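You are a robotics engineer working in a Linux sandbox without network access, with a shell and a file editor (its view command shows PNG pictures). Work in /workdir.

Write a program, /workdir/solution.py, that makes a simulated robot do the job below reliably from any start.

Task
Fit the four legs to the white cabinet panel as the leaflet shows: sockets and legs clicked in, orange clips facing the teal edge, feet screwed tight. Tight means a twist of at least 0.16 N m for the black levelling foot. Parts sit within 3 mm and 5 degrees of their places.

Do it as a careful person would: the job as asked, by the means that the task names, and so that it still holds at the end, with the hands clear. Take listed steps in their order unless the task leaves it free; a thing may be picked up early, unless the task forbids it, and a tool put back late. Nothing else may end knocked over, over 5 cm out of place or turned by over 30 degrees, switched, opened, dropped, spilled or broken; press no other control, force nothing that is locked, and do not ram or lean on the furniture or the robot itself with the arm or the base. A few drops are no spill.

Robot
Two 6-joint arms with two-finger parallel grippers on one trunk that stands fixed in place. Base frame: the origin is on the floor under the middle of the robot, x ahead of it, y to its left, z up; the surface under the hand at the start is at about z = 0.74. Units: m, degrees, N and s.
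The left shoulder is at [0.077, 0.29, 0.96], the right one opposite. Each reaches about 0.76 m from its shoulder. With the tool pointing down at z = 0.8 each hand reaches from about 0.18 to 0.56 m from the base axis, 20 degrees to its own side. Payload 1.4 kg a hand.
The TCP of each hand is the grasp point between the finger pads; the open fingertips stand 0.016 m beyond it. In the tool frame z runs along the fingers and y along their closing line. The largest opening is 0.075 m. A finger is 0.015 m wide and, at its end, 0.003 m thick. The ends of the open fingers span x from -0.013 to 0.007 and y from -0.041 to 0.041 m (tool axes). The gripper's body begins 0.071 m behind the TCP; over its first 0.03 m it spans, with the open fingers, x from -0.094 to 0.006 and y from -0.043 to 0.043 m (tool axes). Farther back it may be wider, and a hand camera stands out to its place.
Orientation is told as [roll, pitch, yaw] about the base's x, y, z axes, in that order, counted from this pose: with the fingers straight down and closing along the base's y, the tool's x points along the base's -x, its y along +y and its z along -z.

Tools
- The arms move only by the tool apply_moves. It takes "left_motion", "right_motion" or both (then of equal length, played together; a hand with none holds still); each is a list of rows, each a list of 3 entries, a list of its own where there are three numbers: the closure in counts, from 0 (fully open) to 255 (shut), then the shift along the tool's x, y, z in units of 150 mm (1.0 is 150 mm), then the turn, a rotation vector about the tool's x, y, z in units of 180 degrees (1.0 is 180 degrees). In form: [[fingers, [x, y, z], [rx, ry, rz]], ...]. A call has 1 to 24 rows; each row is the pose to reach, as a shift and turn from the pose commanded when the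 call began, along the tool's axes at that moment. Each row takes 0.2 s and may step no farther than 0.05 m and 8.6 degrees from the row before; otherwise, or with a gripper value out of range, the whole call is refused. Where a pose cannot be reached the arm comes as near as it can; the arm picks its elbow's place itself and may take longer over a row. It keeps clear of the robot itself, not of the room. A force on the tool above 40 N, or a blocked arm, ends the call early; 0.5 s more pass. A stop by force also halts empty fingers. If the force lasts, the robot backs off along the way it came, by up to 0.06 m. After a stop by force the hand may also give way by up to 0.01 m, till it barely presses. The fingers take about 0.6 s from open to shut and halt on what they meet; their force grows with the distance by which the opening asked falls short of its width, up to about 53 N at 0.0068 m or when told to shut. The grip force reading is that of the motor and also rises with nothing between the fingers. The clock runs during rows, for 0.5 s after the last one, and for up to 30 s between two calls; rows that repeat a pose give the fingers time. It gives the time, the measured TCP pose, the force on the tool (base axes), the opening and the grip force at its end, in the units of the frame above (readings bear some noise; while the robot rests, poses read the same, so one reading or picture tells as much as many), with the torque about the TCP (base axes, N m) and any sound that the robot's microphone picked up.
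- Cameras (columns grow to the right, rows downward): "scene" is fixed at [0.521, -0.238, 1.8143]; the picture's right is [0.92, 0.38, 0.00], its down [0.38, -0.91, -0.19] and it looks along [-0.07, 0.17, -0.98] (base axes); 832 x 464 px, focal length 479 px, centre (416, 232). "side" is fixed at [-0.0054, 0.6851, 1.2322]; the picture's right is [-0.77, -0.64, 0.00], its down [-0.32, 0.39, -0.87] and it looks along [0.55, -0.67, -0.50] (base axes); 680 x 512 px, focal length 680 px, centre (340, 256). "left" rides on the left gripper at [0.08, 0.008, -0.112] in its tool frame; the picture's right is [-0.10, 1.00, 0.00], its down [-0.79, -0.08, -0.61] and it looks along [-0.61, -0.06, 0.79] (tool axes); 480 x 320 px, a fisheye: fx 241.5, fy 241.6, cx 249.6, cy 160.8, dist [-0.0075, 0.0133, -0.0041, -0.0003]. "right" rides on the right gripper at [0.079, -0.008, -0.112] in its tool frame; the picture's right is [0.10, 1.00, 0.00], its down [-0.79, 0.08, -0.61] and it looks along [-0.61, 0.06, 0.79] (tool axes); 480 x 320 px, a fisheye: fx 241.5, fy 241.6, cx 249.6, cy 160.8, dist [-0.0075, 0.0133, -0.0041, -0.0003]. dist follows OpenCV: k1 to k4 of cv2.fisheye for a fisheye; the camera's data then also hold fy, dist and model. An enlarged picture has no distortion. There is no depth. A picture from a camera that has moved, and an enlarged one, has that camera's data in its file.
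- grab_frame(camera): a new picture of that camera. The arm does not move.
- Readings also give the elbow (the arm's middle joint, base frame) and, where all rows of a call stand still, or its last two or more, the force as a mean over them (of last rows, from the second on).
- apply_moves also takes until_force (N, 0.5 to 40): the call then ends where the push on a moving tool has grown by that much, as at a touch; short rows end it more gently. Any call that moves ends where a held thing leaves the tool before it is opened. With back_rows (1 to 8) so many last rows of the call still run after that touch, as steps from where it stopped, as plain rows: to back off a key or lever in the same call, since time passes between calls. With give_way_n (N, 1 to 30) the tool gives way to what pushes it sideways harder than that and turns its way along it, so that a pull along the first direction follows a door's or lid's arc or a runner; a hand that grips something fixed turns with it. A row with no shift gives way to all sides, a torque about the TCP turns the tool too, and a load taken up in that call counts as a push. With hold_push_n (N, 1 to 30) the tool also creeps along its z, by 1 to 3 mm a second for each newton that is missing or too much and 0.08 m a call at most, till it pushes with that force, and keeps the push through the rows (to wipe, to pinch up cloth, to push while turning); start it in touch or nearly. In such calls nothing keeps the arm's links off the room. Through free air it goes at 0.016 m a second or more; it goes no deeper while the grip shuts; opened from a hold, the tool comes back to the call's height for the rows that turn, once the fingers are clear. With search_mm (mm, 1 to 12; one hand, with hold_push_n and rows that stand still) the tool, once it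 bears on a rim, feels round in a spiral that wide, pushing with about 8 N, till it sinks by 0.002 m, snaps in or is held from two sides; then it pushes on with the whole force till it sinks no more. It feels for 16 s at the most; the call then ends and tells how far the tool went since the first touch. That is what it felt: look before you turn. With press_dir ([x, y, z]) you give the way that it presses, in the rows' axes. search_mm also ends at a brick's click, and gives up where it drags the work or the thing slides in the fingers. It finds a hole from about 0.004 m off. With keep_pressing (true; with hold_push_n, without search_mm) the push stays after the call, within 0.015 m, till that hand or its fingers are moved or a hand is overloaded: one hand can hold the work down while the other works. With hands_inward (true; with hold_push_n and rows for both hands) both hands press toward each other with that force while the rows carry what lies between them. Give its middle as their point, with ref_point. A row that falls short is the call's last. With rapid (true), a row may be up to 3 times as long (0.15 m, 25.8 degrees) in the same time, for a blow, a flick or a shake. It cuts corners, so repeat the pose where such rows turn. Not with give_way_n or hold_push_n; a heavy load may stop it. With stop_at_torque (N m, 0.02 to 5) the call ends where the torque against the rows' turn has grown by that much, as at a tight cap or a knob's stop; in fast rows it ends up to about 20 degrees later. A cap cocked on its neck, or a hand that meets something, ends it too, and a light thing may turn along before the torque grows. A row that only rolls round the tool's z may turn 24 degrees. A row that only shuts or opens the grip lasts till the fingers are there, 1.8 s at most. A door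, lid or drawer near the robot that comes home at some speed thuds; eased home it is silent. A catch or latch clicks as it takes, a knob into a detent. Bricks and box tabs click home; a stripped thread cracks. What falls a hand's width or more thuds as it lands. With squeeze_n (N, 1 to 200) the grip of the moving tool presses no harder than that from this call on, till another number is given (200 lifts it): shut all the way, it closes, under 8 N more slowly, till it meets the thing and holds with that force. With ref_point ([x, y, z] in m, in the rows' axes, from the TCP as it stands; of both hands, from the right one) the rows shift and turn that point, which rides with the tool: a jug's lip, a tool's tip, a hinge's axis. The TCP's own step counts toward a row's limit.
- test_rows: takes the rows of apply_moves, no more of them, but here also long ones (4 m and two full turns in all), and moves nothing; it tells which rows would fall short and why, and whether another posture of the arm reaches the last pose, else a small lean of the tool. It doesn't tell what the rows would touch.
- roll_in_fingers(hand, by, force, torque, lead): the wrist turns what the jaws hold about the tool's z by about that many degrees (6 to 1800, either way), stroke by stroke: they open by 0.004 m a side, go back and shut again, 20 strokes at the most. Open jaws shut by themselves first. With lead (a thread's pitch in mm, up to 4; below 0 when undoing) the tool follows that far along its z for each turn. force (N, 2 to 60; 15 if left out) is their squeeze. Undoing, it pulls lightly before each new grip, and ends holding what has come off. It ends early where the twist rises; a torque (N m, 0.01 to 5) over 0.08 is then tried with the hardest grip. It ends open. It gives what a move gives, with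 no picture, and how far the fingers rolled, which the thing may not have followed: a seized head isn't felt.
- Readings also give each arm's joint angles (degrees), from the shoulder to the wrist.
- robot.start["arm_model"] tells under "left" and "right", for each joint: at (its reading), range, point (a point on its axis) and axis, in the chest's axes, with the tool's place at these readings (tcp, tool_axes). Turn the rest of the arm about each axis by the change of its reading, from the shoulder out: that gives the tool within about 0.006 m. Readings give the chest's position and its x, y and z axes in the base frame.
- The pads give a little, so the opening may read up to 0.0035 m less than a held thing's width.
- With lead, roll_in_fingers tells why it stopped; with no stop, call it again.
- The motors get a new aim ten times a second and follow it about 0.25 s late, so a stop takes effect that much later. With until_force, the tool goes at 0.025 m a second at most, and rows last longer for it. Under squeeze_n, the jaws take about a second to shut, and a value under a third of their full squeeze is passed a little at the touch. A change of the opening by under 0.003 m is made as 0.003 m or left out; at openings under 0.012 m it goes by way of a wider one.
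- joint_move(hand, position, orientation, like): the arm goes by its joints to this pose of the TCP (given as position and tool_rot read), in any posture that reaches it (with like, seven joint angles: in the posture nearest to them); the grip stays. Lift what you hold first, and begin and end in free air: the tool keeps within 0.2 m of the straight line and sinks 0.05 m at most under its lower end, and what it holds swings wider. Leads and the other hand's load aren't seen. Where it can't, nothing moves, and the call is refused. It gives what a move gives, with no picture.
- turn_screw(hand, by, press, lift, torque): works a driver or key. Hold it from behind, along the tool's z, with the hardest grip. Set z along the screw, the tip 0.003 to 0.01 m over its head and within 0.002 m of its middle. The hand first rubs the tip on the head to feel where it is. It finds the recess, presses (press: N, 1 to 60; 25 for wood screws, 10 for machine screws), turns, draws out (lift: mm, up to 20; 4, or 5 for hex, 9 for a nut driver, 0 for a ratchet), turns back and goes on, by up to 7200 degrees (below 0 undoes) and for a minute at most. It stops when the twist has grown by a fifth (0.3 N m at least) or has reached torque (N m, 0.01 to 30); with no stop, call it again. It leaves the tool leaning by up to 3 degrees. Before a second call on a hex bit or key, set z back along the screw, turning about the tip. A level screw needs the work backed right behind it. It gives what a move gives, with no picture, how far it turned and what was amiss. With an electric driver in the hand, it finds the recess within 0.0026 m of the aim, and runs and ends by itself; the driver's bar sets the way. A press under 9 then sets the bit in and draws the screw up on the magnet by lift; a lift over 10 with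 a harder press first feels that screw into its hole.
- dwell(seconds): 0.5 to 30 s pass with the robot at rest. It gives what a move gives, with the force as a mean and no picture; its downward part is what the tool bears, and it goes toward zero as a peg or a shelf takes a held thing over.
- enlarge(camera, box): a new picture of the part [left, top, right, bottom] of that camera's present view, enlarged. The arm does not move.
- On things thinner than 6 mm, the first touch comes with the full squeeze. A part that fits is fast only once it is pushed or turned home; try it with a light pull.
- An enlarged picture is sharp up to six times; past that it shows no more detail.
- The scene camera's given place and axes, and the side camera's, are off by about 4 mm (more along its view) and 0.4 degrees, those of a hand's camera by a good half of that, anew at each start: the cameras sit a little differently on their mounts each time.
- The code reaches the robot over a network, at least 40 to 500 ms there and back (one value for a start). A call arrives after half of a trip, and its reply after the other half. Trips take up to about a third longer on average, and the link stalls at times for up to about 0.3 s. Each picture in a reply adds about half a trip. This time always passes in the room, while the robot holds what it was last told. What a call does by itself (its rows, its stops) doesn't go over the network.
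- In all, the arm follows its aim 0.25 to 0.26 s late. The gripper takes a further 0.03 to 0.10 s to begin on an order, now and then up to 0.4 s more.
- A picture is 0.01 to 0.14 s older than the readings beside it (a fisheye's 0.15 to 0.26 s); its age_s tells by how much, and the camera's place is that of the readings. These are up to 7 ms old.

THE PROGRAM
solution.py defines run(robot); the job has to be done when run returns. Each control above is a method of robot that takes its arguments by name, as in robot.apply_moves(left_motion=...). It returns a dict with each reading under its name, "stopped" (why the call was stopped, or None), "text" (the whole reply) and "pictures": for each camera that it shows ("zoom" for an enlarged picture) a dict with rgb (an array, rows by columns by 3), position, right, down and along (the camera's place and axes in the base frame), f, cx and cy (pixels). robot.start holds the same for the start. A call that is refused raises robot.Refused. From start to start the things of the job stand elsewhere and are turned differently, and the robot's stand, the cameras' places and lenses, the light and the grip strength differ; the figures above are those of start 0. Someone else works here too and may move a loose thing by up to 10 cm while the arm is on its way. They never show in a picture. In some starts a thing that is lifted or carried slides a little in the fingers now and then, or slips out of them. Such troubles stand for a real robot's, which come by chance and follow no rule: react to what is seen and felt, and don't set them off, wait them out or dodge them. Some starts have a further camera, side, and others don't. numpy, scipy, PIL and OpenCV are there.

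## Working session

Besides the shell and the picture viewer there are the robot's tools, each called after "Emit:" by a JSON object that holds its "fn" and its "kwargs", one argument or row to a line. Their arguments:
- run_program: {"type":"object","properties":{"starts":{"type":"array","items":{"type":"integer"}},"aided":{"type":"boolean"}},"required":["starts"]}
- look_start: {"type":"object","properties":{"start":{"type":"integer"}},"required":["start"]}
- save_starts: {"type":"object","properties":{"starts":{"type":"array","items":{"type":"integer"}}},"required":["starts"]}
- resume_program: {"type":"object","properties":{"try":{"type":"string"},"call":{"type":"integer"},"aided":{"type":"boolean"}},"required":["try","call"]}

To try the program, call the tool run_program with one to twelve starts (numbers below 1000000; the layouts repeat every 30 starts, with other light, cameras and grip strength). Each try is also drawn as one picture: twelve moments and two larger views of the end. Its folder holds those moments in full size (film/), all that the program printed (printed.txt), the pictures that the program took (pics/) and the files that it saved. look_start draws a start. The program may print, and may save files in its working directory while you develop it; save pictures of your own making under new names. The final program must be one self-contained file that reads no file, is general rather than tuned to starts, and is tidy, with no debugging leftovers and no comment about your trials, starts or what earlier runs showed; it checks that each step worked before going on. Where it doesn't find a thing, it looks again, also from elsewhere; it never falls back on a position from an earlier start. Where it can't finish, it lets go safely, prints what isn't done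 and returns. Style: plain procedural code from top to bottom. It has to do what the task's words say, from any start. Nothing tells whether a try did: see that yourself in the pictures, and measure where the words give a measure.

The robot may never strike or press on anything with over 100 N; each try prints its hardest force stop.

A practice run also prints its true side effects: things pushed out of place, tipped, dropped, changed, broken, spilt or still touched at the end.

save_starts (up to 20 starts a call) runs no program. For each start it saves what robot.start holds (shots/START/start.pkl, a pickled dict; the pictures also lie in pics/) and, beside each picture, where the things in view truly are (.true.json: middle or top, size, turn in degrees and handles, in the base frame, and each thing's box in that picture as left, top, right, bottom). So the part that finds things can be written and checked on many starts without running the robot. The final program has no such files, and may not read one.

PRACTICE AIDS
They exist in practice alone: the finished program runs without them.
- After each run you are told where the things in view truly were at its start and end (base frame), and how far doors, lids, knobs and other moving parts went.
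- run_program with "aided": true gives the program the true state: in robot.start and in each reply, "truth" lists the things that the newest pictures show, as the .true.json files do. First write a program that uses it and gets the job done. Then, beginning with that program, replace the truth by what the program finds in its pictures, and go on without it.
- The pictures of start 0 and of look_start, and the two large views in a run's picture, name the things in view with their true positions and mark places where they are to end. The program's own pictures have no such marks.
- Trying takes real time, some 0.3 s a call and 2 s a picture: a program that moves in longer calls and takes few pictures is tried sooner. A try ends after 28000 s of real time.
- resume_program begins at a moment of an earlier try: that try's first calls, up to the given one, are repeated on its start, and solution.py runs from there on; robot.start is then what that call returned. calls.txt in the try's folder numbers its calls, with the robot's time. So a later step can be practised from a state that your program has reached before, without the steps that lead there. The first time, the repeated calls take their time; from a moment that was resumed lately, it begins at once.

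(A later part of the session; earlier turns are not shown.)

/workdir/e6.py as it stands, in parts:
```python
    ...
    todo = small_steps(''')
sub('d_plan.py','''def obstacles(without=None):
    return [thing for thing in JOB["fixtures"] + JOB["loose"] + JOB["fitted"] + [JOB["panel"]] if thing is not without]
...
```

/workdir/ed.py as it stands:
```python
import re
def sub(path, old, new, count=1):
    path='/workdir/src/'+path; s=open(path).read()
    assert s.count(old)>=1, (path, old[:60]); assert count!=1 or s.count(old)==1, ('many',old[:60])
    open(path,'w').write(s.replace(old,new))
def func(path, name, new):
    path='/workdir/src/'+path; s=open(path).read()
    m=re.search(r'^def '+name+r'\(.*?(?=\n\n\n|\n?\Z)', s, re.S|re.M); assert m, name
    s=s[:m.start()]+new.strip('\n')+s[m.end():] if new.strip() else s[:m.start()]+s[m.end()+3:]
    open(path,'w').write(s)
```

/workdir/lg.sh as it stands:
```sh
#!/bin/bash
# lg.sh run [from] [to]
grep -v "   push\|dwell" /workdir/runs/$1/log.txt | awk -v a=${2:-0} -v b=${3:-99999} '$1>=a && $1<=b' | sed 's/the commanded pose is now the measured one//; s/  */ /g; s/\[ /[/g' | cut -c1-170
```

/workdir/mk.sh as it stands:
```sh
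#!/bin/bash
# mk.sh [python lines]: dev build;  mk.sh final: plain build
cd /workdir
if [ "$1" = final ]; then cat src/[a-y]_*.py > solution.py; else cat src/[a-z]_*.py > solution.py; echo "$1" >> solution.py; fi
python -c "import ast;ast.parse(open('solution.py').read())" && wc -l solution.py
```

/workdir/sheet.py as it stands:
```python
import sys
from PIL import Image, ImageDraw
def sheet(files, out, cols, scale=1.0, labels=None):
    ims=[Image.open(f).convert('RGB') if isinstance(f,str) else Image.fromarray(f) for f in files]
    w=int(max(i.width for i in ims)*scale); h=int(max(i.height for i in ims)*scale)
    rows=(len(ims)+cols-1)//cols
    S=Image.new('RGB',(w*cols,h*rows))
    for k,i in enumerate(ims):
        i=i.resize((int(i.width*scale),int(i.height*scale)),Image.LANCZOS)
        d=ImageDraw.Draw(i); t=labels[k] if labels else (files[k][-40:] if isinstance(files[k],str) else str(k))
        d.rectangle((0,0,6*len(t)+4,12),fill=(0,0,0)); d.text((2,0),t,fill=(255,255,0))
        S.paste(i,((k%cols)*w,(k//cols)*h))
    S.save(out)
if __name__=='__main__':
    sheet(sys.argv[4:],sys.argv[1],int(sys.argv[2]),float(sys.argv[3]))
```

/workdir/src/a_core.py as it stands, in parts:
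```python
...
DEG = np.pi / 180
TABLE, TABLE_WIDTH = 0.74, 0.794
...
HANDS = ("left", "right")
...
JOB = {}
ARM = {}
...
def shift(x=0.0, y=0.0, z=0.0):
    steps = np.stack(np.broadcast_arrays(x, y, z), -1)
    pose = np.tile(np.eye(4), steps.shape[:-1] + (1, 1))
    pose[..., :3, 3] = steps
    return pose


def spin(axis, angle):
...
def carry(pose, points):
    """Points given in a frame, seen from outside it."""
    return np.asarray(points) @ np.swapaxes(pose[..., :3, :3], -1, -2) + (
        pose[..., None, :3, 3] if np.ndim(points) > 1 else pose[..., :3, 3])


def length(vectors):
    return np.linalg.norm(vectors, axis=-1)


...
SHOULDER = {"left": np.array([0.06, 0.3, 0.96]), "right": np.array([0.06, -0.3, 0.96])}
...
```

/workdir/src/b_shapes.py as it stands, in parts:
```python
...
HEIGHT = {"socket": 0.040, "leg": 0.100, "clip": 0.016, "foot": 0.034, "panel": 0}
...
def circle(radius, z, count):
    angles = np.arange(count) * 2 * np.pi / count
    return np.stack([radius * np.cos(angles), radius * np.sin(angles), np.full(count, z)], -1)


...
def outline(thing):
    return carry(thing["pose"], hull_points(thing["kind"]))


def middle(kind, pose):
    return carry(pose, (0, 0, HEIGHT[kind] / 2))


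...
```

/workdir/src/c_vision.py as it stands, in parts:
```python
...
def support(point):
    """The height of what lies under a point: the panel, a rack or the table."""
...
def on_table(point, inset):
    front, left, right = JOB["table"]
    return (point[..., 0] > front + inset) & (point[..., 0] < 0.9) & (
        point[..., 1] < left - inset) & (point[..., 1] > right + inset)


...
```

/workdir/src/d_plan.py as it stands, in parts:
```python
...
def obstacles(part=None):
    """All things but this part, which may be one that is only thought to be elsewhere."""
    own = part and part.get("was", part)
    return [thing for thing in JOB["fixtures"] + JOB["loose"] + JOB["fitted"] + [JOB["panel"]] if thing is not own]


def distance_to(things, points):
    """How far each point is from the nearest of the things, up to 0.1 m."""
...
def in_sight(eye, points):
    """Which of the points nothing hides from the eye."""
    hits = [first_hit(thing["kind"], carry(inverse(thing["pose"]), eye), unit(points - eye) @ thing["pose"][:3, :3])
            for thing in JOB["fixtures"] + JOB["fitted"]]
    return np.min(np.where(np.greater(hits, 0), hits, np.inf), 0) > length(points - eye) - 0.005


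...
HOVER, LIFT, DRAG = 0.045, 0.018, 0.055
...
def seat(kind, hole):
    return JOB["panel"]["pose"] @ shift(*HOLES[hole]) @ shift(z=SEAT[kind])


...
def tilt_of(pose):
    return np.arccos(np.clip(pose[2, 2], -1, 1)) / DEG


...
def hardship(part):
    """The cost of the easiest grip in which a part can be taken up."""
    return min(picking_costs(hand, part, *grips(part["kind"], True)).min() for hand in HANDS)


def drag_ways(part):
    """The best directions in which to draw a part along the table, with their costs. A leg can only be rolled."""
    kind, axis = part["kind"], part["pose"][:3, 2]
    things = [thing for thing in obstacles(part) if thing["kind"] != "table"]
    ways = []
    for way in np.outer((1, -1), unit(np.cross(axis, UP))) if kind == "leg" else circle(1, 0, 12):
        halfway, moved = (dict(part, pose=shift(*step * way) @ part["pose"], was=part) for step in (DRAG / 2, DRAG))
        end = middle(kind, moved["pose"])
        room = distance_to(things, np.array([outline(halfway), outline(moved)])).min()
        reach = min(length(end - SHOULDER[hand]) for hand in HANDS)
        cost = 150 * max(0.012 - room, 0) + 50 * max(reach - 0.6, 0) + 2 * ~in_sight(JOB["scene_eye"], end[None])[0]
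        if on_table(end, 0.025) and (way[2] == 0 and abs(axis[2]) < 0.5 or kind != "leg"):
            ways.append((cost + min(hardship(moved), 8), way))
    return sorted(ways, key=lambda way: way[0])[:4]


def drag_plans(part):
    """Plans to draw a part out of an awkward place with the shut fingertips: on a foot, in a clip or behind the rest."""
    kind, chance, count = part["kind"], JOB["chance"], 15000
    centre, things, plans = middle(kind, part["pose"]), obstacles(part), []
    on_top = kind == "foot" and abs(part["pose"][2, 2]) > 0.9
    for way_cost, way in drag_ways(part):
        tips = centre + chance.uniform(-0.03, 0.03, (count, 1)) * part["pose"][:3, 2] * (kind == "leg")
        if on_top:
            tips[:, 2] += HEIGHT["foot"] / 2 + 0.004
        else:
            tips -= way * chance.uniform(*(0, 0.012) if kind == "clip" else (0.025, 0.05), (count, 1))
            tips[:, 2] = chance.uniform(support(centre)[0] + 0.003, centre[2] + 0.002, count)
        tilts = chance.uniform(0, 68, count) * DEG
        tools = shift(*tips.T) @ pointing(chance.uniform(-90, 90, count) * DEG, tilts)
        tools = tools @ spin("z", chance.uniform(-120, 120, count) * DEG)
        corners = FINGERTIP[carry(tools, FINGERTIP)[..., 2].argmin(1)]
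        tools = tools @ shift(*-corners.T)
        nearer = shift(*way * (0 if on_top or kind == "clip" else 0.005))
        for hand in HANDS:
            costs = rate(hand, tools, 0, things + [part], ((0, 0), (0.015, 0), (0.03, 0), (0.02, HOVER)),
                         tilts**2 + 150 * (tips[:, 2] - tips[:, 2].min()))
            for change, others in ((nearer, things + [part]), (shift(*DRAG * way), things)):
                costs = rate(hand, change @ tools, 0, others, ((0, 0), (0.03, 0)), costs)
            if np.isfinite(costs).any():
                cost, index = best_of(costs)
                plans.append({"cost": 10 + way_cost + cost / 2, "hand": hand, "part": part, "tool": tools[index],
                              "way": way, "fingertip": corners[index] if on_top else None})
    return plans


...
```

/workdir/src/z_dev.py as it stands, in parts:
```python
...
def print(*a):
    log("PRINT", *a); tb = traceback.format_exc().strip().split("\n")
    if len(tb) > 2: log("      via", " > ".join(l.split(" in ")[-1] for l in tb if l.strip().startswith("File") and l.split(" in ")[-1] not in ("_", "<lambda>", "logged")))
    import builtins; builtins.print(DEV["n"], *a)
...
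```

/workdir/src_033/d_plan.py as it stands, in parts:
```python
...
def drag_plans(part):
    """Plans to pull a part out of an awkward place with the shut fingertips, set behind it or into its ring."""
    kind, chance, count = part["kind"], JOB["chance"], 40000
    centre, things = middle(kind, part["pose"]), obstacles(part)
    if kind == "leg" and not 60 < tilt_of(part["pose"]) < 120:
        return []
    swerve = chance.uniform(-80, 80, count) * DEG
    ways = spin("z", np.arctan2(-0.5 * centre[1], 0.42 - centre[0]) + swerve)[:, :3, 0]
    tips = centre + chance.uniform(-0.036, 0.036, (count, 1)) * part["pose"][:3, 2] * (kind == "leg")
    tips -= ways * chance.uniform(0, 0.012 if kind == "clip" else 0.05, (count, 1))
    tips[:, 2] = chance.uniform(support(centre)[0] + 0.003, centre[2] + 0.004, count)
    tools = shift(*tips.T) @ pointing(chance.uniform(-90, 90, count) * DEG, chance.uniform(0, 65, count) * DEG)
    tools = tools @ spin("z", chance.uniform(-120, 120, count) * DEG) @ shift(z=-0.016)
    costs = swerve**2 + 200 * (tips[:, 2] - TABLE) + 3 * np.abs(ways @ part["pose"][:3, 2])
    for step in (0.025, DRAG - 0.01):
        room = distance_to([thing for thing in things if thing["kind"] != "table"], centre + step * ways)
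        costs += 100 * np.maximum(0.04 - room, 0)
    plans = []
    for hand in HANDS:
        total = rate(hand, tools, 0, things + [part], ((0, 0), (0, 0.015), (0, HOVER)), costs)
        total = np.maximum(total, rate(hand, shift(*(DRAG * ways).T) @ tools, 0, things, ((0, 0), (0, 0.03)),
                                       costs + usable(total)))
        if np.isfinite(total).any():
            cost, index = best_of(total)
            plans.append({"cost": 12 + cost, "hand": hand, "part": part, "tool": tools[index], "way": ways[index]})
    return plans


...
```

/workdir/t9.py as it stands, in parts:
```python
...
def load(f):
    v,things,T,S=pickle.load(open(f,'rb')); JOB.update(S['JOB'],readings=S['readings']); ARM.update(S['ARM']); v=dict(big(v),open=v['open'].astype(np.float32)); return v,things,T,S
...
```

```bash
cd /workdir && cat > t28.py <<'EOF'
from offl import *
np.set_printoptions(precision=1)
L=pickle.load(open('v/layouts.pkl','rb'))
for h in HANDS: ARM[h]={'errors':np.zeros(24)}
JOB.update(L[8],chance=np.random.default_rng(0),setbacks=0,misses=[],fitted=[])
if sys.argv[1]=='s':
    JOB['fitted']=[{'kind':'socket','pose':seat('socket',h),'hole':h} for h in range(4)]; JOB['loose']=[p for p in JOB['loose'] if p['kind']!='socket']
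p=min([p for p in JOB['loose'] if p['kind']=='leg'],key=lambda p:length(middle('leg',p['pose'])[:2]-(0.727,0))); c=middle('leg',p['pose']); print(JOB['panel']['pose'][:3,3]*1000,p['pose'][:3,2]*100)
for yaw in (0,-25,25):
  print('yaw',yaw)
  for dx in (0,-0.012,-0.024):
    print(dx,np.array([hardship(dict(p,was=p,pose=shift(dx,dy)@shift(*c)@spin('z',yaw*DEG)@shift(*-c)@p['pose'])) for dy in (-0.11,-0.055,0,0.03,0.055,0.08,0.11)]),flush=True)
EOF
python t28.py s > o1.txt 2>&1 & cd /workdir; python t28.py b > o2.txt 2>&1; wait; cat o1.txt o2.txt
```

```text
[555. -80. 758.] [-12.2  99.3   0. ]
yaw 0
0 [10.6  inf  inf  inf  inf 10.4 10.2]
-0.012 [10.6 10.8  inf  inf  8.3  6.7  7.9]
-0.024 [inf inf inf inf 6.9 4.3 3.9]
yaw -25
0 [7.9 inf inf inf inf inf inf]
-0.012 [ 5.7  inf  inf  inf  inf  inf 10. ]
-0.024 [ inf  inf  inf  inf 11.8 10.  10. ]
yaw 25
0 [10.9  inf  inf  inf  3.9  2.8  2.6]
-0.012 [10.5  inf  inf  inf  5.8  2.6  2.6]
-0.024 [inf inf inf inf inf 1.  0.5]
[555. -80. 758.] [-12.2  99.3   0. ]
yaw 0
0 [10.6  inf  inf  inf  inf 10.4 10.2]
-0.012 [10.  10.8  inf  inf  8.3  6.7  7.9]
-0.024 [inf inf inf inf 6.9 4.3 3.9]
yaw -25
0 [ 5.3 12.9  inf  inf  inf  inf  inf]
-0.012 [ 5.7  inf  inf  inf  inf  inf 10. ]
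-0.024 [ inf  inf  inf  inf 11.8 10.  10. ]
yaw 25
0 [10.9  inf  inf  inf  3.9  2.8  2.6]
-0.012 [10.5  inf  inf  inf  5.8  2.6  2.6]
-0.024 [inf inf inf inf inf 1.  0.5]
```

View /workdir/runs/034_start68/film.png

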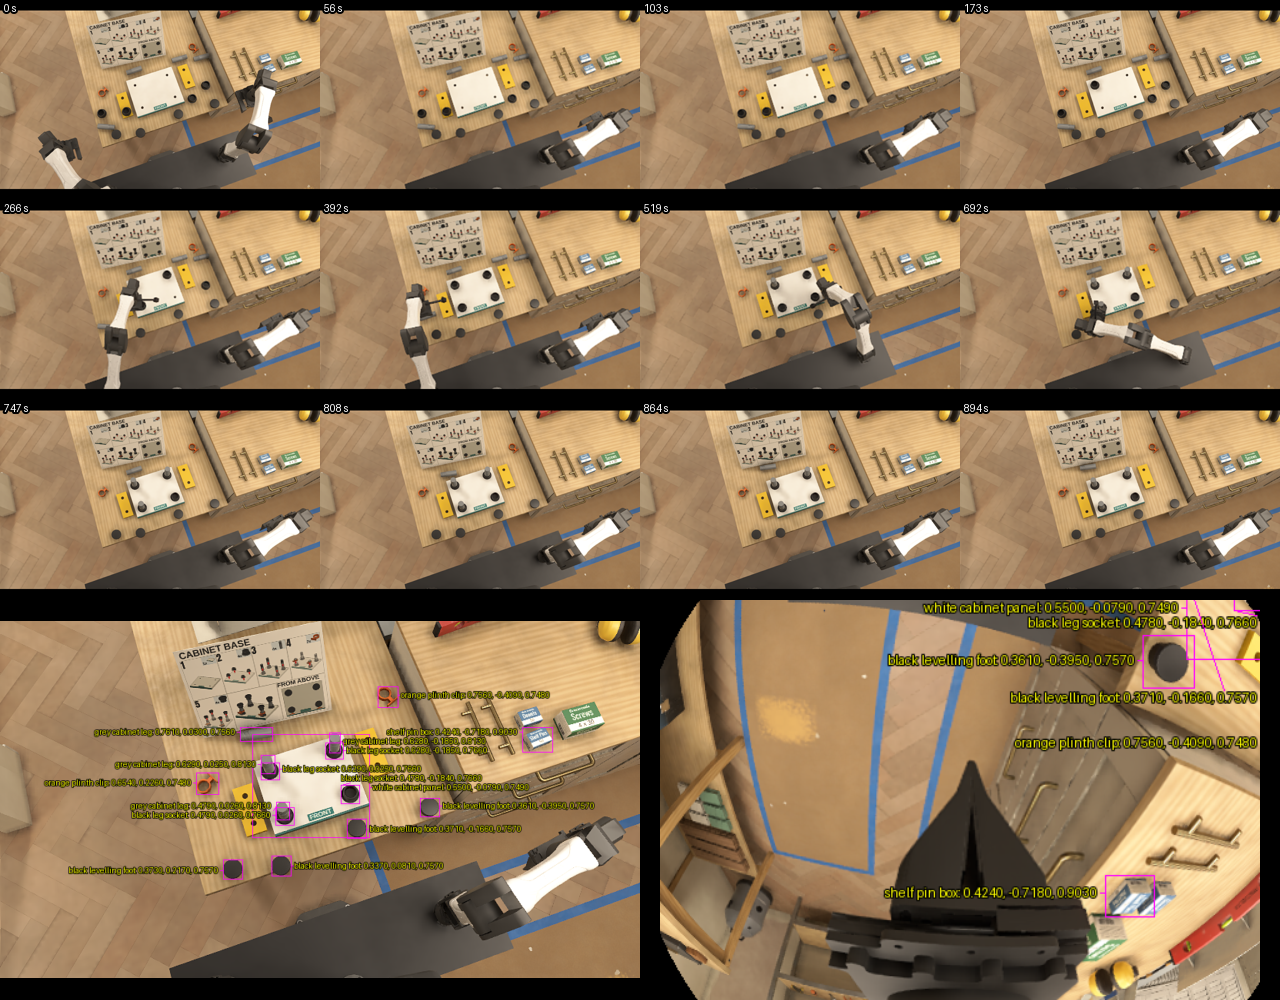

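```bash
cd /workdir && cat > e7.py <<'EOF'
from ed import *
func('d_plan.py','drag_ways','''
def remoteness(part):
    """The cost of a part's place, by its distance from the shoulders and the grips that it leaves."""
    reach = min(length(middle(part["kind"], part["pose"]) - SHOULDER[hand]) for hand in HANDS)
    return 60 * max(reach - 0.6, 0) + min(hardship(part), 12)


def drag_ways(part):
    """The best directions in which to draw a part to a better place, with their costs. A leg goes along or across."""
    kind, axis, present = part["kind"], part["pose"][:3, 2], remoteness(part)
    things = [thing for thing in obstacles(part) if thing["kind"] != "table"]
    ways = []
    for way in carry(spin("z", np.arctan2(axis[1], axis[0])), circle(1, 0, 4 if kind == "leg" else 12)):
        halfway, moved = (dict(part, pose=shift(*step * way) @ part["pose"], was=part) for step in (DRAG / 2, DRAG))
        end, cost = middle(kind, moved["pose"]), remoteness(moved)
        room = distance_to(things, np.array([outline(halfway), outline(moved)])).min()
        if on_table(end, 0.025) and cost <= present:
            ways.append((cost + 250 * max(0.012 - room, 0) + 2 * ~in_sight(JOB["scene_eye"], end[None])[0], way))
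    return sorted(ways, key=lambda way: way[0])[:4]
''')
sub('d_plan.py','''    for way_cost, way in drag_ways(part):
        tips = centre + chance.uniform(-0.03, 0.03, (count, 1)) * part["pose"][:3, 2] * (kind == "leg")
        if on_top:
            tips[:, 2] += HEIGHT["foot"] / 2 + 0.004
        else:
            tips -= way * chance.uniform(*(0, 0.012) if kind == "clip" else (0.025, 0.05), (count, 1))
            tips[:, 2] = chance.uniform(support(centre)[0] + 0.003, centre[2] + 0.002, count)
''','''    if kind == "leg" and not 60 < tilt_of(part["pose"]) < 120:
        return []
    for way_cost, way in drag_ways(part):
        back = ((centre - outline(part)) @ way).max()
        behind = (0, 0) if on_top else (0, 0.012) if kind == "clip" else (back, back + 0.022)
        heights = (TABLE + 0.038,) * 2 if on_top else (support(centre)[0] + 0.003, centre[2] + 0.002)
        tips = centre - way * chance.uniform(*behind, (count, 1))
        tips[:, 2] = chance.uniform(*heights, count)
''')
sub('d_plan.py','''        heights = (TABLE + 0.038,) * 2 if on_top else (support(centre)[0] + 0.003, centre[2] + 0.002)
''','''        heights = (centre[2] + 0.021,) * 2 if on_top else (support(centre)[0] + 0.003, centre[2] + 0.002)
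''')
sub('d_plan.py','''"cost": 10 + way_cost + cost / 2''','''"cost": 10 + (way_cost + cost) / 2''')
EOF
python e7.py; python t27.py 1:clip 14:clip 17:clip 8:clip > o1.txt 2>&1 & cd /workdir; python t27.py 8:leg  > o2.txt 2>&1; wait; cat o1.txt o2.txt
```

```text
layout 1 clip [np.float64(0.1), np.float64(inf)]
   3 right 14.2 [ 0.746 -0.185] drag [-1.  0.] tilt 49 tip [0.004 0.005 0.007] 5s
   3 right 4.6 [ 0.691 -0.185]  1s
   2 left 4.8 [0.631 0.366] stage [0.36 0.3 ] 4s
   2 left 0.8 [0.36 0.3 ]  1s
layout 14 clip [np.float64(0.3), np.float64(inf)]
   3 left 14.2 [0.767 0.36 ] drag [-0.866  0.5  ] tilt 53 tip [0.009 0.001 0.006] 5s
   3 right 5.0 [ 0.685 -0.26 ] stage [0.52 0.06] 4s
   3 left 0.8 [0.52 0.06]  1s
   2 left 6.2 [0.719 0.387]  1s
layout 17 clip [np.float64(0.0), np.float64(inf)]
   2 right 10.4 [ 0.634 -0.355] drag [-0.5    0.866] tilt 38 tip [ 0.006 -0.003  0.002] 7s
   2 left 0.8 [0.56  0.271]  1s
   3 right 4.4 [ 0.607 -0.307] stage [0.46 0.08] 4s
   3 left 0.4 [0.46 0.08]  1s
layout 8 clip [np.float64(0.1), np.float64(inf)]
   2 right 14.8 [ 0.764 -0.406] drag [-0.866  0.5  ] tilt 54 tip [ 0.004 -0.007  0.007] 5s
   2 right 1.3 [ 0.717 -0.378]  1s
   3 left 5.0 [0.65  0.234] stage [ 0.5  -0.08] 2s
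   3 right 1.0 [ 0.5  -0.08]  1s
layout 8 leg [np.float64(0.0), np.float64(3.2), np.float64(3.7), np.float64(inf)]
   0 right 20.7 [0.727 0.001] drag [-0.122  0.993] tilt 55 tip [ 0.012 -0.066  0.001] 2s
   0 left 15.8 [0.72  0.056] stage [0.54 0.19] 3s
   0 left 1.1 [0.54 0.24]  1s
   1 left 5.0 [0.438 0.262] stage [0.48 0.29] 5s
   1 left 1.4 [0.48 0.24]  1s
   2 right 7.6 [ 0.674 -0.432] stage [ 0.55 -0.08] 2s
   2 right 0.5 [ 0.5  -0.08]  0s
   3 right 8.1 [ 0.71  -0.297] stage [ 0.55 -0.08] 2s
   3 right 0.5 [ 0.5  -0.08]  0s
```

```bash
cd /workdir && ./mk.sh '' && rm -rf runs/0[0-2]*/pics
```

```text
2112 solution.py
```

Emit:
{"fn": "run_program", "kwargs": {
  "starts": [125,127,98,74,77,81,85,86],
  "aided": true
}}

```text
start 125: the program ran to its end; ended at 2318 s after 1386 calls; force stops 0; side effects: none; picture: runs/037_start125/film.png
truly, at the start (base frame, m): white cabinet panel middle [0.571, -0.086, 0.749], turned -90.0 degrees; orange plinth clip middle [0.716, 0.229, 0.748], turned 100.0 degrees; orange plinth clip middle [0.665, -0.404, 0.748], turned -138.0 degrees; black leg socket middle [0.49, 0.139, 0.764], turned -86.0 degrees; grey cabinet leg middle [0.499, 0.253, 0.756], turned -155.0 degrees; black levelling foot middle [0.355, 0.18, 0.757], turned -131.0 degrees; black leg socket middle [0.358, -0.25, 0.76], turned -147.0 degrees; grey cabinet leg middle [0.37, -0.41, 0.756], turned 133.0 degrees; black levelling foot middle [0.777, -0.383, 0.757], turned 128.0 degrees; black leg socket middle [0.58, 0.145, 0.764], turned -86.0 degrees; grey cabinet leg middle [0.624, 0.254, 0.756], turned -11.0 degrees; black levelling foot middle [0.442, 0.225, 0.757], turned -90.0 degrees; black leg socket middle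 [0.451, -0.297, 0.76], turned 95.0 degrees; grey cabinet leg middle [0.528, -0.412, 0.756], turned -122.0 degrees; black levelling foot middle [0.393, -0.078, 0.757], turned 76.0 degrees; bar handle middle [0.501, -0.567, 0.894], turned -91.0 degrees
truly, at the end (base frame, m): white cabinet panel middle [0.572, -0.088, 0.749], turned -91.0 degrees; orange plinth clip middle [0.489, -0.191, 0.794], turned -92.0 degrees; orange plinth clip middle [0.492, 0.018, 0.794], turned -90.0 degrees; black leg socket middle [0.502, 0.018, 0.766], turned -131.0 degrees; grey cabinet leg middle [0.652, 0.015, 0.813], turned 133.0 degrees; black levelling foot middle [0.648, -0.195, 0.859], turned 131.0 degrees; black leg socket middle [0.498, -0.192, 0.766], turned -44.0 degrees; grey cabinet leg middle [0.502, 0.018, 0.813], turned -157.0 degrees; black levelling foot middle [0.498, -0.192, 0.859], turned 93.0 degrees; black leg socket middle [0.652, 0.015, 0.766], turned -127.0 degrees; grey cabinet leg middle [0.498, -0.192, 0.813], turned -67.0 degrees; black levelling foot middle [0.502, 0.018, 0.859], turned -31.0 degrees; black leg socket middle [0.648, -0.195, 0.766], turned 179.0 degrees; grey cabinet leg middle [0.648, -0.195, 0.813], turned -135.0 degrees; black levelling foot middle [0.652, 0.015, 0.859], turned 10.0 degrees; shelf pin box middle [0.424, -0.718, 0.903], turned -86.0 degrees
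171 Setback: the socket is not where it was.
1386 All done.

start 127: the program ran to its end; ended at 1018 s after 557 calls; force stops 0; side effects: none; picture: runs/037_start127/film.png
truly, at the start (base frame, m): white cabinet panel middle [0.352, -0.03, 0.749], turned -90.0 degrees; orange plinth clip middle [0.453, 0.297, 0.748], turned 124.0 degrees; orange plinth clip middle [0.511, -0.32, 0.748], turned 141.0 degrees; black leg socket middle [0.431, 0.185, 0.764], turned -88.0 degrees; grey cabinet leg middle [0.178, 0.095, 0.756], turned -166.0 degrees; black levelling foot middle [0.258, 0.184, 0.757], turned -73.0 degrees; black leg socket middle [0.611, -0.301, 0.76], turned -156.0 degrees; grey cabinet leg middle [0.512, -0.211, 0.756], turned 4.0 degrees; black levelling foot middle [0.309, -0.365, 0.757], turned -91.0 degrees; black leg socket middle [0.581, 0.3, 0.76], turned 131.0 degrees; grey cabinet leg middle [0.268, 0.363, 0.756], turned -155.0 degrees; black levelling foot middle [0.228, 0.272, 0.757], turned -94.0 degrees; black leg socket middle [0.276, -0.285, 0.76], turned -34.0 degrees; grey cabinet leg middle [0.195, -0.357, 0.756], turned 166.0 degrees; black levelling foot middle [0.185, -0.25, 0.757], turned -132.0 degrees; socket rack middle [0.375, -0.238, 0.748], turned -93.0 degrees
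truly, at the end (base frame, m): white cabinet panel middle [0.351, -0.03, 0.749], turned -90.0 degrees; orange plinth clip middle [0.453, 0.297, 0.748], turned 124.0 degrees; orange plinth clip middle [0.511, -0.32, 0.748], turned 141.0 degrees; black leg socket middle [0.429, 0.075, 0.766], turned 113.0 degrees; grey cabinet leg middle [0.178, 0.095, 0.756], turned -166.0 degrees; black levelling foot middle [0.258, 0.184, 0.757], turned -73.0 degrees; black leg socket middle [0.429, -0.135, 0.766], turned -55.0 degrees; grey cabinet leg middle [0.429, -0.135, 0.813], turned 76.0 degrees; black levelling foot middle [0.309, -0.365, 0.757], turned -91.0 degrees; black leg socket middle [0.279, 0.075, 0.766], turned -5.0 degrees; grey cabinet leg middle [0.279, 0.075, 0.813], turned 89.0 degrees; black levelling foot middle [0.228, 0.272, 0.757], turned -94.0 degrees; black leg socket middle [0.279, -0.135, 0.767], turned -9.0 degrees; grey cabinet leg middle [0.429, 0.075, 0.813], turned 164.0 degrees; black levelling foot middle [0.185, -0.25, 0.757], turned -132.0 degrees; shelf pin box middle [0.224, -0.668, 0.903], turned -86.0 degrees
399 Setback: the leg does not go in.
510 Setback: no leg can be reached.
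517 Setback: no leg can be reached.
522 Setback: no leg can be reached.
527 Setback: no leg can be reached.
532 Setback: no leg can be reached.
537 Setback: no leg can be reached.
542 Setback: no leg can be reached.
547 Setback: no leg can be reached.
552 Setback: no leg can be reached.
557 Not done: the leg at hole 3, the clip at hole 2, the clip at hole 3, the foot at hole 0, the foot at hole 1, the foot at hole 2, the foot at hole 3

start 98: the program ran to its end; ended at 1284 s after 668 calls; force stops 0; side effects: none; picture: runs/037_start98/film.png
truly, at the start (base frame, m): white cabinet panel middle [0.552, -0.08, 0.749], turned -90.0 degrees; orange plinth clip middle [0.654, 0.226, 0.748], turned 29.0 degrees; orange plinth clip middle [0.756, -0.409, 0.748], turned -68.0 degrees; black leg socket middle [0.487, 0.122, 0.764], turned -90.0 degrees; grey cabinet leg middle [0.438, 0.262, 0.756], turned 157.0 degrees; black levelling foot middle [0.337, 0.081, 0.757], turned -116.0 degrees; black leg socket middle [0.488, -0.389, 0.76], turned -88.0 degrees; grey cabinet leg middle [0.674, -0.432, 0.756], turned 177.0 degrees; black levelling foot middle [0.361, -0.395, 0.757], turned 1.0 degrees; black leg socket middle [0.524, 0.266, 0.76], turned -92.0 degrees; grey cabinet leg middle [0.727, 0.001, 0.756], turned 7.0 degrees; black levelling foot middle [0.373, 0.217, 0.757], turned 65.0 degrees; black leg socket middle [0.436, -0.28, 0.76], turned -82.0 degrees; grey cabinet leg middle [0.71, -0.297, 0.756], turned -1.0 degrees; black levelling foot middle [0.371, -0.166, 0.757], turned 115.0 degrees; bar handle middle [0.501, -0.567, 0.894], turned -91.0 degrees
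truly, at the end (base frame, m): white cabinet panel middle [0.551, -0.077, 0.749], turned -89.0 degrees; orange plinth clip middle [0.654, 0.226, 0.748], turned 29.0 degrees; orange plinth clip middle [0.756, -0.409, 0.748], turned -68.0 degrees; black leg socket middle [0.628, 0.029, 0.766], turned -147.0 degrees; grey cabinet leg middle [0.628, 0.029, 0.813], turned 172.0 degrees; black levelling foot middle [0.337, 0.081, 0.757], turned -116.0 degrees; black leg socket middle [0.481, -0.183, 0.766], turned -18.0 degrees; grey cabinet leg middle [0.631, -0.181, 0.813], turned 160.0 degrees; black levelling foot middle [0.361, -0.395, 0.757], turned 1.0 degrees; black leg socket middle [0.478, 0.027, 0.766], turned 24.0 degrees; grey cabinet leg middle [0.732, 0.058, 0.756], turned -7.0 degrees; black levelling foot middle [0.373, 0.217, 0.757], turned 65.0 degrees; black leg socket middle [0.631, -0.181, 0.766], turned -82.0 degrees; grey cabinet leg middle [0.478, 0.027, 0.813], turned 120.0 degrees; black levelling foot middle [0.371, -0.166, 0.757], turned 115.0 degrees; shelf pin box middle [0.424, -0.718, 0.903], turned -86.0 degrees
160 Setback: the socket is not where it was.
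283 Setback: the right hand is held up.
367 Setback: the right hand is held up.
416 Setback: the socket does not stand in its place.
481 Setback: the leg is not where it was.
494 Setback: the leg is not where it was.
605 Setback: no leg can be reached.
612 Setback: no leg can be reached.
619 Setback: no leg can be reached.
626 Setback: no leg can be reached.
633 Setback: no leg can be reached.
640 Setback: no leg can be reached.
647 Setback: no leg can be reached.
654 Setback: no leg can be reached.
661 Setback: no leg can be reached.
668 Not done: the leg at hole 3, the clip at hole 2, the clip at hole 3, the foot at hole 0, the foot at hole 1, the foot at hole 2, the foot at hole 3

start 74: the program ran to its end; ended at 2303 s after 1033 calls; force stops 0; side effects: none; picture: runs/037_start74/film.png
truly, at the start (base frame, m): white cabinet panel middle [0.474, 0.056, 0.749], turned 1.0 degrees; orange plinth clip middle [0.759, 0.355, 0.748], turned -58.0 degrees; orange plinth clip middle [0.687, -0.269, 0.748], turned 11.0 degrees; black leg socket middle [0.577, 0.316, 0.76], turned -75.0 degrees; grey cabinet leg middle [0.46, 0.4, 0.756], turned -79.0 degrees; black levelling foot middle [0.386, 0.251, 0.757], turned 93.0 degrees; black leg socket middle [0.314, -0.218, 0.76], turned 110.0 degrees; grey cabinet leg middle [0.334, -0.116, 0.756], turned -58.0 degrees; black levelling foot middle [0.396, -0.226, 0.757], turned 90.0 degrees; black leg socket middle [0.487, 0.315, 0.76], turned -90.0 degrees; grey cabinet leg middle [0.304, 0.344, 0.756], turned 47.0 degrees; black levelling foot middle [0.373, 0.337, 0.757], turned -82.0 degrees; black leg socket middle [0.477, -0.118, 0.76], turned 72.0 degrees; grey cabinet leg middle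 [0.59, -0.298, 0.756], turned -126.0 degrees; black levelling foot middle [0.324, -0.317, 0.757], turned -168.0 degrees; socket rack middle [0.535, -0.197, 0.748], turned -90.0 degrees
truly, at the end (base frame, m): white cabinet panel middle [0.47, 0.055, 0.749], turned -1.0 degrees; orange plinth clip middle [0.364, -0.026, 0.794], turned 0.0 degrees; orange plinth clip middle [0.573, -0.027, 0.794], turned -1.0 degrees; black leg socket middle [0.576, 0.132, 0.766], turned -86.0 degrees; grey cabinet leg middle [0.576, 0.132, 0.813], turned -165.0 degrees; black levelling foot middle [0.576, 0.132, 0.859], turned 104.0 degrees; black leg socket middle [0.364, -0.016, 0.766], turned -165.0 degrees; grey cabinet leg middle [0.574, -0.018, 0.813], turned 129.0 degrees; black levelling foot middle [0.574, -0.018, 0.859], turned 175.0 degrees; black leg socket middle [0.366, 0.134, 0.766], turned -70.0 degrees; grey cabinet leg middle [0.364, -0.016, 0.813], turned -143.0 degrees; black levelling foot middle [0.366, 0.134, 0.859], turned 157.0 degrees; black leg socket middle [0.574, -0.018, 0.766], turned 15.0 degrees; grey cabinet leg middle [0.366, 0.134, 0.813], turned -132.0 degrees; black levelling foot middle [0.364, -0.016, 0.859], turned -173.0 degrees; shelf pin box middle [0.374, -0.618, 0.903], turned -86.0 degrees
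1033 All done.

start 77: the program ran to its end; ended at 1916 s after 1123 calls; force stops 0; side effects: none; picture: runs/037_start77/film.png
truly, at the start (base frame, m): white cabinet panel middle [0.459, 0.054, 0.749], turned -180.0 degrees; orange plinth clip middle [0.552, 0.267, 0.748], turned -66.0 degrees; orange plinth clip middle [0.625, -0.355, 0.748], turned -90.0 degrees; black leg socket middle [0.372, 0.231, 0.764], turned -87.0 degrees; grey cabinet leg middle [0.259, 0.342, 0.756], turned -84.0 degrees; black levelling foot middle [0.285, 0.251, 0.757], turned 90.0 degrees; black leg socket middle [0.406, -0.23, 0.764], turned -78.0 degrees; grey cabinet leg middle [0.614, -0.282, 0.756], turned -119.0 degrees; black levelling foot middle [0.28, -0.141, 0.757], turned 5.0 degrees; black leg socket middle [0.649, 0.277, 0.76], turned -162.0 degrees; grey cabinet leg middle [0.332, 0.397, 0.756], turned -114.0 degrees; black levelling foot middle [0.342, 0.325, 0.757], turned -90.0 degrees; black leg socket middle [0.487, -0.121, 0.76], turned -13.0 degrees; grey cabinet leg middle [0.456, -0.35, 0.756], turned -130.0 degrees; black levelling foot middle [0.312, -0.247, 0.757], turned 150.0 degrees; bar handle middle [0.401, -0.467, 0.894], turned -91.0 degrees
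truly, at the end (base frame, m): white cabinet panel middle [0.457, 0.057, 0.749], turned 177.0 degrees; orange plinth clip middle [0.564, 0.133, 0.794], turned 179.0 degrees; orange plinth clip middle [0.355, 0.142, 0.794], turned 178.0 degrees; black leg socket middle [0.565, 0.124, 0.766], turned 87.0 degrees; grey cabinet leg middle [0.355, 0.134, 0.813], turned 60.0 degrees; black levelling foot middle [0.355, 0.134, 0.859], turned 113.0 degrees; black leg socket middle [0.348, -0.016, 0.766], turned -25.0 degrees; grey cabinet leg middle [0.558, -0.026, 0.813], turned 137.0 degrees; black levelling foot middle [0.558, -0.026, 0.859], turned 44.0 degrees; black leg socket middle [0.355, 0.134, 0.766], turned 124.0 degrees; grey cabinet leg middle [0.348, -0.016, 0.813], turned 96.0 degrees; black levelling foot middle [0.565, 0.124, 0.859], turned -131.0 degrees; black leg socket middle [0.558, -0.026, 0.766], turned -57.0 degrees; grey cabinet leg middle [0.565, 0.124, 0.813], turned -147.0 degrees; black levelling foot middle [0.348, -0.016, 0.859], turned 149.0 degrees; shelf pin box middle [0.324, -0.618, 0.903], turned -86.0 degrees
218 Setback: the left arm stopped: stopped in row 4 (left hand): the held thing left the tool; the commanded pose is now the measured one.
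332 Setback: the left arm stopped: stopped in row 4 (left hand): the held thing left the tool; the commanded pose is now the measured one.
760 Setback: the left hand is held up.
1123 All done.

start 81: the program ran to its end; ended at 647 s after 351 calls; force stops 0; side effects: none; picture: runs/037_start81/film.png
truly, at the start (base frame, m): white cabinet panel middle [0.422, -0.025, 0.749], turned 0.0 degrees; orange plinth clip middle [0.57, 0.284, 0.748], turned 109.0 degrees; orange plinth clip middle [0.586, -0.209, 0.748], turned -178.0 degrees; black leg socket middle [0.387, 0.251, 0.76], turned -49.0 degrees; grey cabinet leg middle [0.406, 0.326, 0.756], turned -86.0 degrees; black levelling foot middle [0.276, 0.165, 0.757], turned 87.0 degrees; black leg socket middle [0.393, -0.239, 0.764], turned -83.0 degrees; grey cabinet leg middle [0.203, -0.38, 0.756], turned -137.0 degrees; black levelling foot middle [0.252, -0.202, 0.757], turned -161.0 degrees; black leg socket middle [0.467, 0.172, 0.764], turned -103.0 degrees; grey cabinet leg middle [0.257, 0.347, 0.756], turned -60.0 degrees; black levelling foot middle [0.279, 0.263, 0.757], turned -61.0 degrees; black leg socket middle [0.732, -0.3, 0.76], turned -20.0 degrees; grey cabinet leg middle [0.442, -0.361, 0.756], turned 59.0 degrees; black levelling foot middle [0.247, -0.292, 0.757], turned -122.0 degrees; socket rack middle [0.438, -0.233, 0.748], turned -83.0 degrees
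truly, at the end (base frame, m): white cabinet panel middle [0.422, -0.024, 0.749], turned 0.0 degrees; orange plinth clip middle [0.57, 0.284, 0.748], turned 109.0 degrees; orange plinth clip middle [0.586, -0.209, 0.748], turned -178.0 degrees; black leg socket middle [0.317, 0.054, 0.766], turned 60.0 degrees; grey cabinet leg middle [0.406, 0.326, 0.756], turned -86.0 degrees; black levelling foot middle [0.276, 0.165, 0.757], turned 87.0 degrees; black leg socket middle [0.527, -0.096, 0.767], turned -19.0 degrees; grey cabinet leg middle [0.203, -0.38, 0.756], turned -137.0 degrees; black levelling foot middle [0.252, -0.202, 0.757], turned -161.0 degrees; black leg socket middle [0.527, 0.054, 0.766], turned 152.0 degrees; grey cabinet leg middle [0.257, 0.347, 0.756], turned -60.0 degrees; black levelling foot middle [0.279, 0.263, 0.757], turned -61.0 degrees; black leg socket middle [0.769, -0.26, 0.76], turned 149.0 degrees; grey cabinet leg middle [0.442, -0.361, 0.756], turned 59.0 degrees; black levelling foot middle [0.247, -0.292, 0.757], turned -122.0 degrees; shelf pin box middle [0.274, -0.668, 0.903], turned -86.0 degrees
181 Setback: the fingers missed the socket.
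201 Setback: the right hand is held up.
222 Setback: the right hand is held up.
245 Setback: the right hand is held up.
272 Setback: the right arm stopped: stopped in row 5 (right hand): the arm was blocked; the commanded pose is now the measured one.
296 Setback: the fingers missed the socket.
322 Setback: the fingers missed the socket.
335 Setback: no socket can be reached.
344 Setback: no socket can be reached.
351 Not done: the socket at hole 2, the leg at hole 1, the leg at hole 3, the leg at hole 0, the leg at hole 2, the clip at hole 3, the clip at hole 2, the foot at hole 1, the foot at hole 3, the foot at hole 0, the foot at hole 2

start 85: the program ran to its end; ended at 2158 s after 1048 calls; force stops 0; side effects: none; picture: runs/037_start85/film.png
truly, at the start (base frame, m): white cabinet panel middle [0.423, 0.008, 0.749], turned -5.0 degrees; orange plinth clip middle [0.571, 0.358, 0.748], turned -173.0 degrees; orange plinth clip middle [0.64, -0.321, 0.748], turned 51.0 degrees; black leg socket middle [0.45, 0.267, 0.764], turned -95.0 degrees; grey cabinet leg middle [0.468, 0.366, 0.756], turned -95.0 degrees; black levelling foot middle [0.663, 0.344, 0.757], turned -165.0 degrees; black leg socket middle [0.434, -0.24, 0.76], turned 68.0 degrees; grey cabinet leg middle [0.514, -0.345, 0.756], turned 82.0 degrees; black levelling foot middle [0.265, -0.286, 0.757], turned -173.0 degrees; black leg socket middle [0.619, 0.218, 0.76], turned -162.0 degrees; grey cabinet leg middle [0.347, 0.392, 0.756], turned -37.0 degrees; black levelling foot middle [0.307, 0.25, 0.757], turned 128.0 degrees; black leg socket middle [0.258, -0.196, 0.76], turned -7.0 degrees; grey cabinet leg middle [0.294, -0.361, 0.756], turned 152.0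 degrees; black levelling foot middle [0.348, -0.241, 0.757], turned -82.0 degrees; socket rack middle [0.495, 0.262, 0.748], turned -95.0 degrees
truly, at the end (base frame, m): white cabinet panel middle [0.417, 0.01, 0.749], turned -5.0 degrees; orange plinth clip middle [0.305, -0.061, 0.794], turned -6.0 degrees; orange plinth clip middle [0.513, -0.08, 0.794], turned -6.0 degrees; black leg socket middle [0.529, 0.077, 0.766], turned 79.0 degrees; grey cabinet leg middle [0.32, 0.097, 0.813], turned -64.0 degrees; black levelling foot middle [0.32, 0.097, 0.859], turned -144.0 degrees; black leg socket middle [0.32, 0.097, 0.766], turned 58.0 degrees; grey cabinet leg middle [0.515, -0.072, 0.813], turned 100.0 degrees; black levelling foot middle [0.306, -0.052, 0.859], turned 155.0 degrees; black leg socket middle [0.306, -0.052, 0.766], turned 152.0 degrees; grey cabinet leg middle [0.306, -0.052, 0.813], turned 119.0 degrees; black levelling foot middle [0.529, 0.077, 0.859], turned -165.0 degrees; black leg socket middle [0.515, -0.072, 0.766], turned -28.0 degrees; grey cabinet leg middle [0.529, 0.077, 0.813], turned 34.0 degrees; black levelling foot middle [0.515, -0.072, 0.859], turned -28.0 degrees; shelf pin box middle [0.324, -0.618, 0.903], turned -86.0 degrees
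252 Setback: the leg is not where it was.
274 Setback: the socket does not stand in its place.
282 Setback: the right hand is held up.
1048 All done.

start 86: the program ran to its end; ended at 2063 s after 1087 calls; force stops 0; side effects: none; picture: runs/037_start86/film.png
truly, at the start (base frame, m): white cabinet panel middle [0.502, 0.07, 0.749], turned -90.0 degrees; orange plinth clip middle [0.456, 0.372, 0.748], turned 177.0 degrees; orange plinth clip middle [0.555, -0.265, 0.748], turned 74.0 degrees; black leg socket middle [0.558, 0.429, 0.76], turned -20.0 degrees; grey cabinet leg middle [0.333, 0.151, 0.756], turned 137.0 degrees; black levelling foot middle [0.367, 0.315, 0.757], turned 162.0 degrees; black leg socket middle [0.504, -0.141, 0.764], turned -92.0 degrees; grey cabinet leg middle [0.652, -0.193, 0.756], turned 97.0 degrees; black levelling foot middle [0.325, -0.069, 0.757], turned 92.0 degrees; black leg socket middle [0.657, 0.309, 0.76], turned -177.0 degrees; grey cabinet leg middle [0.723, 0.377, 0.756], turned 7.0 degrees; black levelling foot middle [0.288, 0.419, 0.757], turned -139.0 degrees; black leg socket middle [0.594, -0.144, 0.764], turned -92.0 degrees; grey cabinet leg middle [0.41, -0.157, 0.756], turned 147.0 degrees; black levelling foot middle [0.444, -0.276, 0.757], turned -42.0 degrees; shelf pin box middle [0.374, -0.568, 0.903], turned -86.0 degrees
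truly, at the end (base frame, m): white cabinet panel middle [0.498, 0.073, 0.749], turned -92.0 degrees; orange plinth clip middle [0.414, -0.03, 0.794], turned -91.0 degrees; orange plinth clip middle [0.42, 0.18, 0.794], turned -90.0 degrees; black leg socket middle [0.428, 0.18, 0.766], turned -4.0 degrees; grey cabinet leg middle [0.573, -0.034, 0.813], turned 139.0 degrees; black levelling foot middle [0.578, 0.176, 0.859], turned 91.0 degrees; black leg socket middle [0.423, -0.03, 0.766], turned -73.0 degrees; grey cabinet leg middle [0.423, -0.03, 0.813], turned 74.0 degrees; black levelling foot middle [0.573, -0.034, 0.859], turned 24.0 degrees; black leg socket middle [0.578, 0.176, 0.766], turned -123.0 degrees; grey cabinet leg middle [0.429, 0.18, 0.813], turned 26.0 degrees; black levelling foot middle [0.429, 0.18, 0.859], turned 168.0 degrees; black leg socket middle [0.573, -0.034, 0.766], turned 7.0 degrees; grey cabinet leg middle [0.578, 0.176, 0.813], turned 104.0 degrees; black levelling foot middle [0.423, -0.03, 0.859], turned -133.0 degrees; shelf pin box middle [0.374, -0.568, 0.903], turned -86.0 degrees
101 Setback: the socket is not where it was.
1087 All done.
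```

```bash
cd /workdir && ./lg.sh 037_start81 165 351 | grep -v " STEP\| via\|survey"
```

```text
165 plan right 2.2 [731.7 -302.9 760.6] tilt 2 
168 look_at share 0.84 found 127 moved [-2.9 0.9 -2.4] 3deg err[-2. 0.3 -1.8] tilt 1/0
177 shut 0.0386 tilt 52
181 PRINT Setback: the fingers missed the socket.
191 plan right 5.2 [732. -301.9 760.7] tilt 2 
194 look_at share 0.84 found 127 moved [-3. 2.2 -2.3] 3deg err[-2.8 1.6 -1.7] tilt 1/0
201 PRINT Setback: the right hand is held up.
213 plan right 5.4 [732.1 -301.9 760.7] tilt 2 
216 look_at share 0.85 found 129 moved [-3.3 2.3 -2.4] 3deg err[-3.1 1.7 -1.7] tilt 1/0
222 PRINT Setback: the right hand is held up.
234 plan right 5.2 [732. -301.9 760.6] tilt 2 
237 look_at share 0.85 found 128 moved [-2.8 2. -2.1] 3deg err[-2.5 1.4 -1.5] tilt 1/0
245 PRINT Setback: the right hand is held up.
257 plan right 5.8 [732. -301.9 760.7] tilt 2 
260 look_at share 0.84 found 127 moved [-2.4 1.2 -2.2] 3deg err[-2.1 0.6 -1.5] tilt 1/0
271 ! stopped in row 5 (right hand): the arm was blocked; 
272 PRINT Setback: the right arm stopped: stopped in row 5 (right hand): the arm was blocked; .
284 plan right 14.8 [752.2 -291. 760.6] tilt 28 stage [373.1 -46.9]
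287 look_at share 0.88 found 135 moved [-2.8 1.9 -2.4] 1deg err[-2.4 2.2 -1.8] tilt 29/29
293 shut 0.0382 tilt 59
296 PRINT Setback: the fingers missed the socket.
306 plan right 16.4 [755.4 -290.6 760.5] tilt 29 stage [373.1 -26.9]
309 look_at share 0.88 found 136 moved [-2.8 1.3 -2.2] 1deg err[-2.2 1. -1.7] tilt 30/29
322 PRINT Setback: the fingers missed the socket.
335 search [('socket', [767.0, -264.0, 761.0], np.float64(0.91))]
335 PRINT Setback: no socket can be reached.
344 PRINT Setback: no socket can be reached.
351 PRINT Not done: the socket at hole 2, the leg at hole 1, the leg at hole 3, the leg at hole 0, the leg at hole 2, the clip at hole 3, the clip at hole 2, the foot at 
351 END t 612
```

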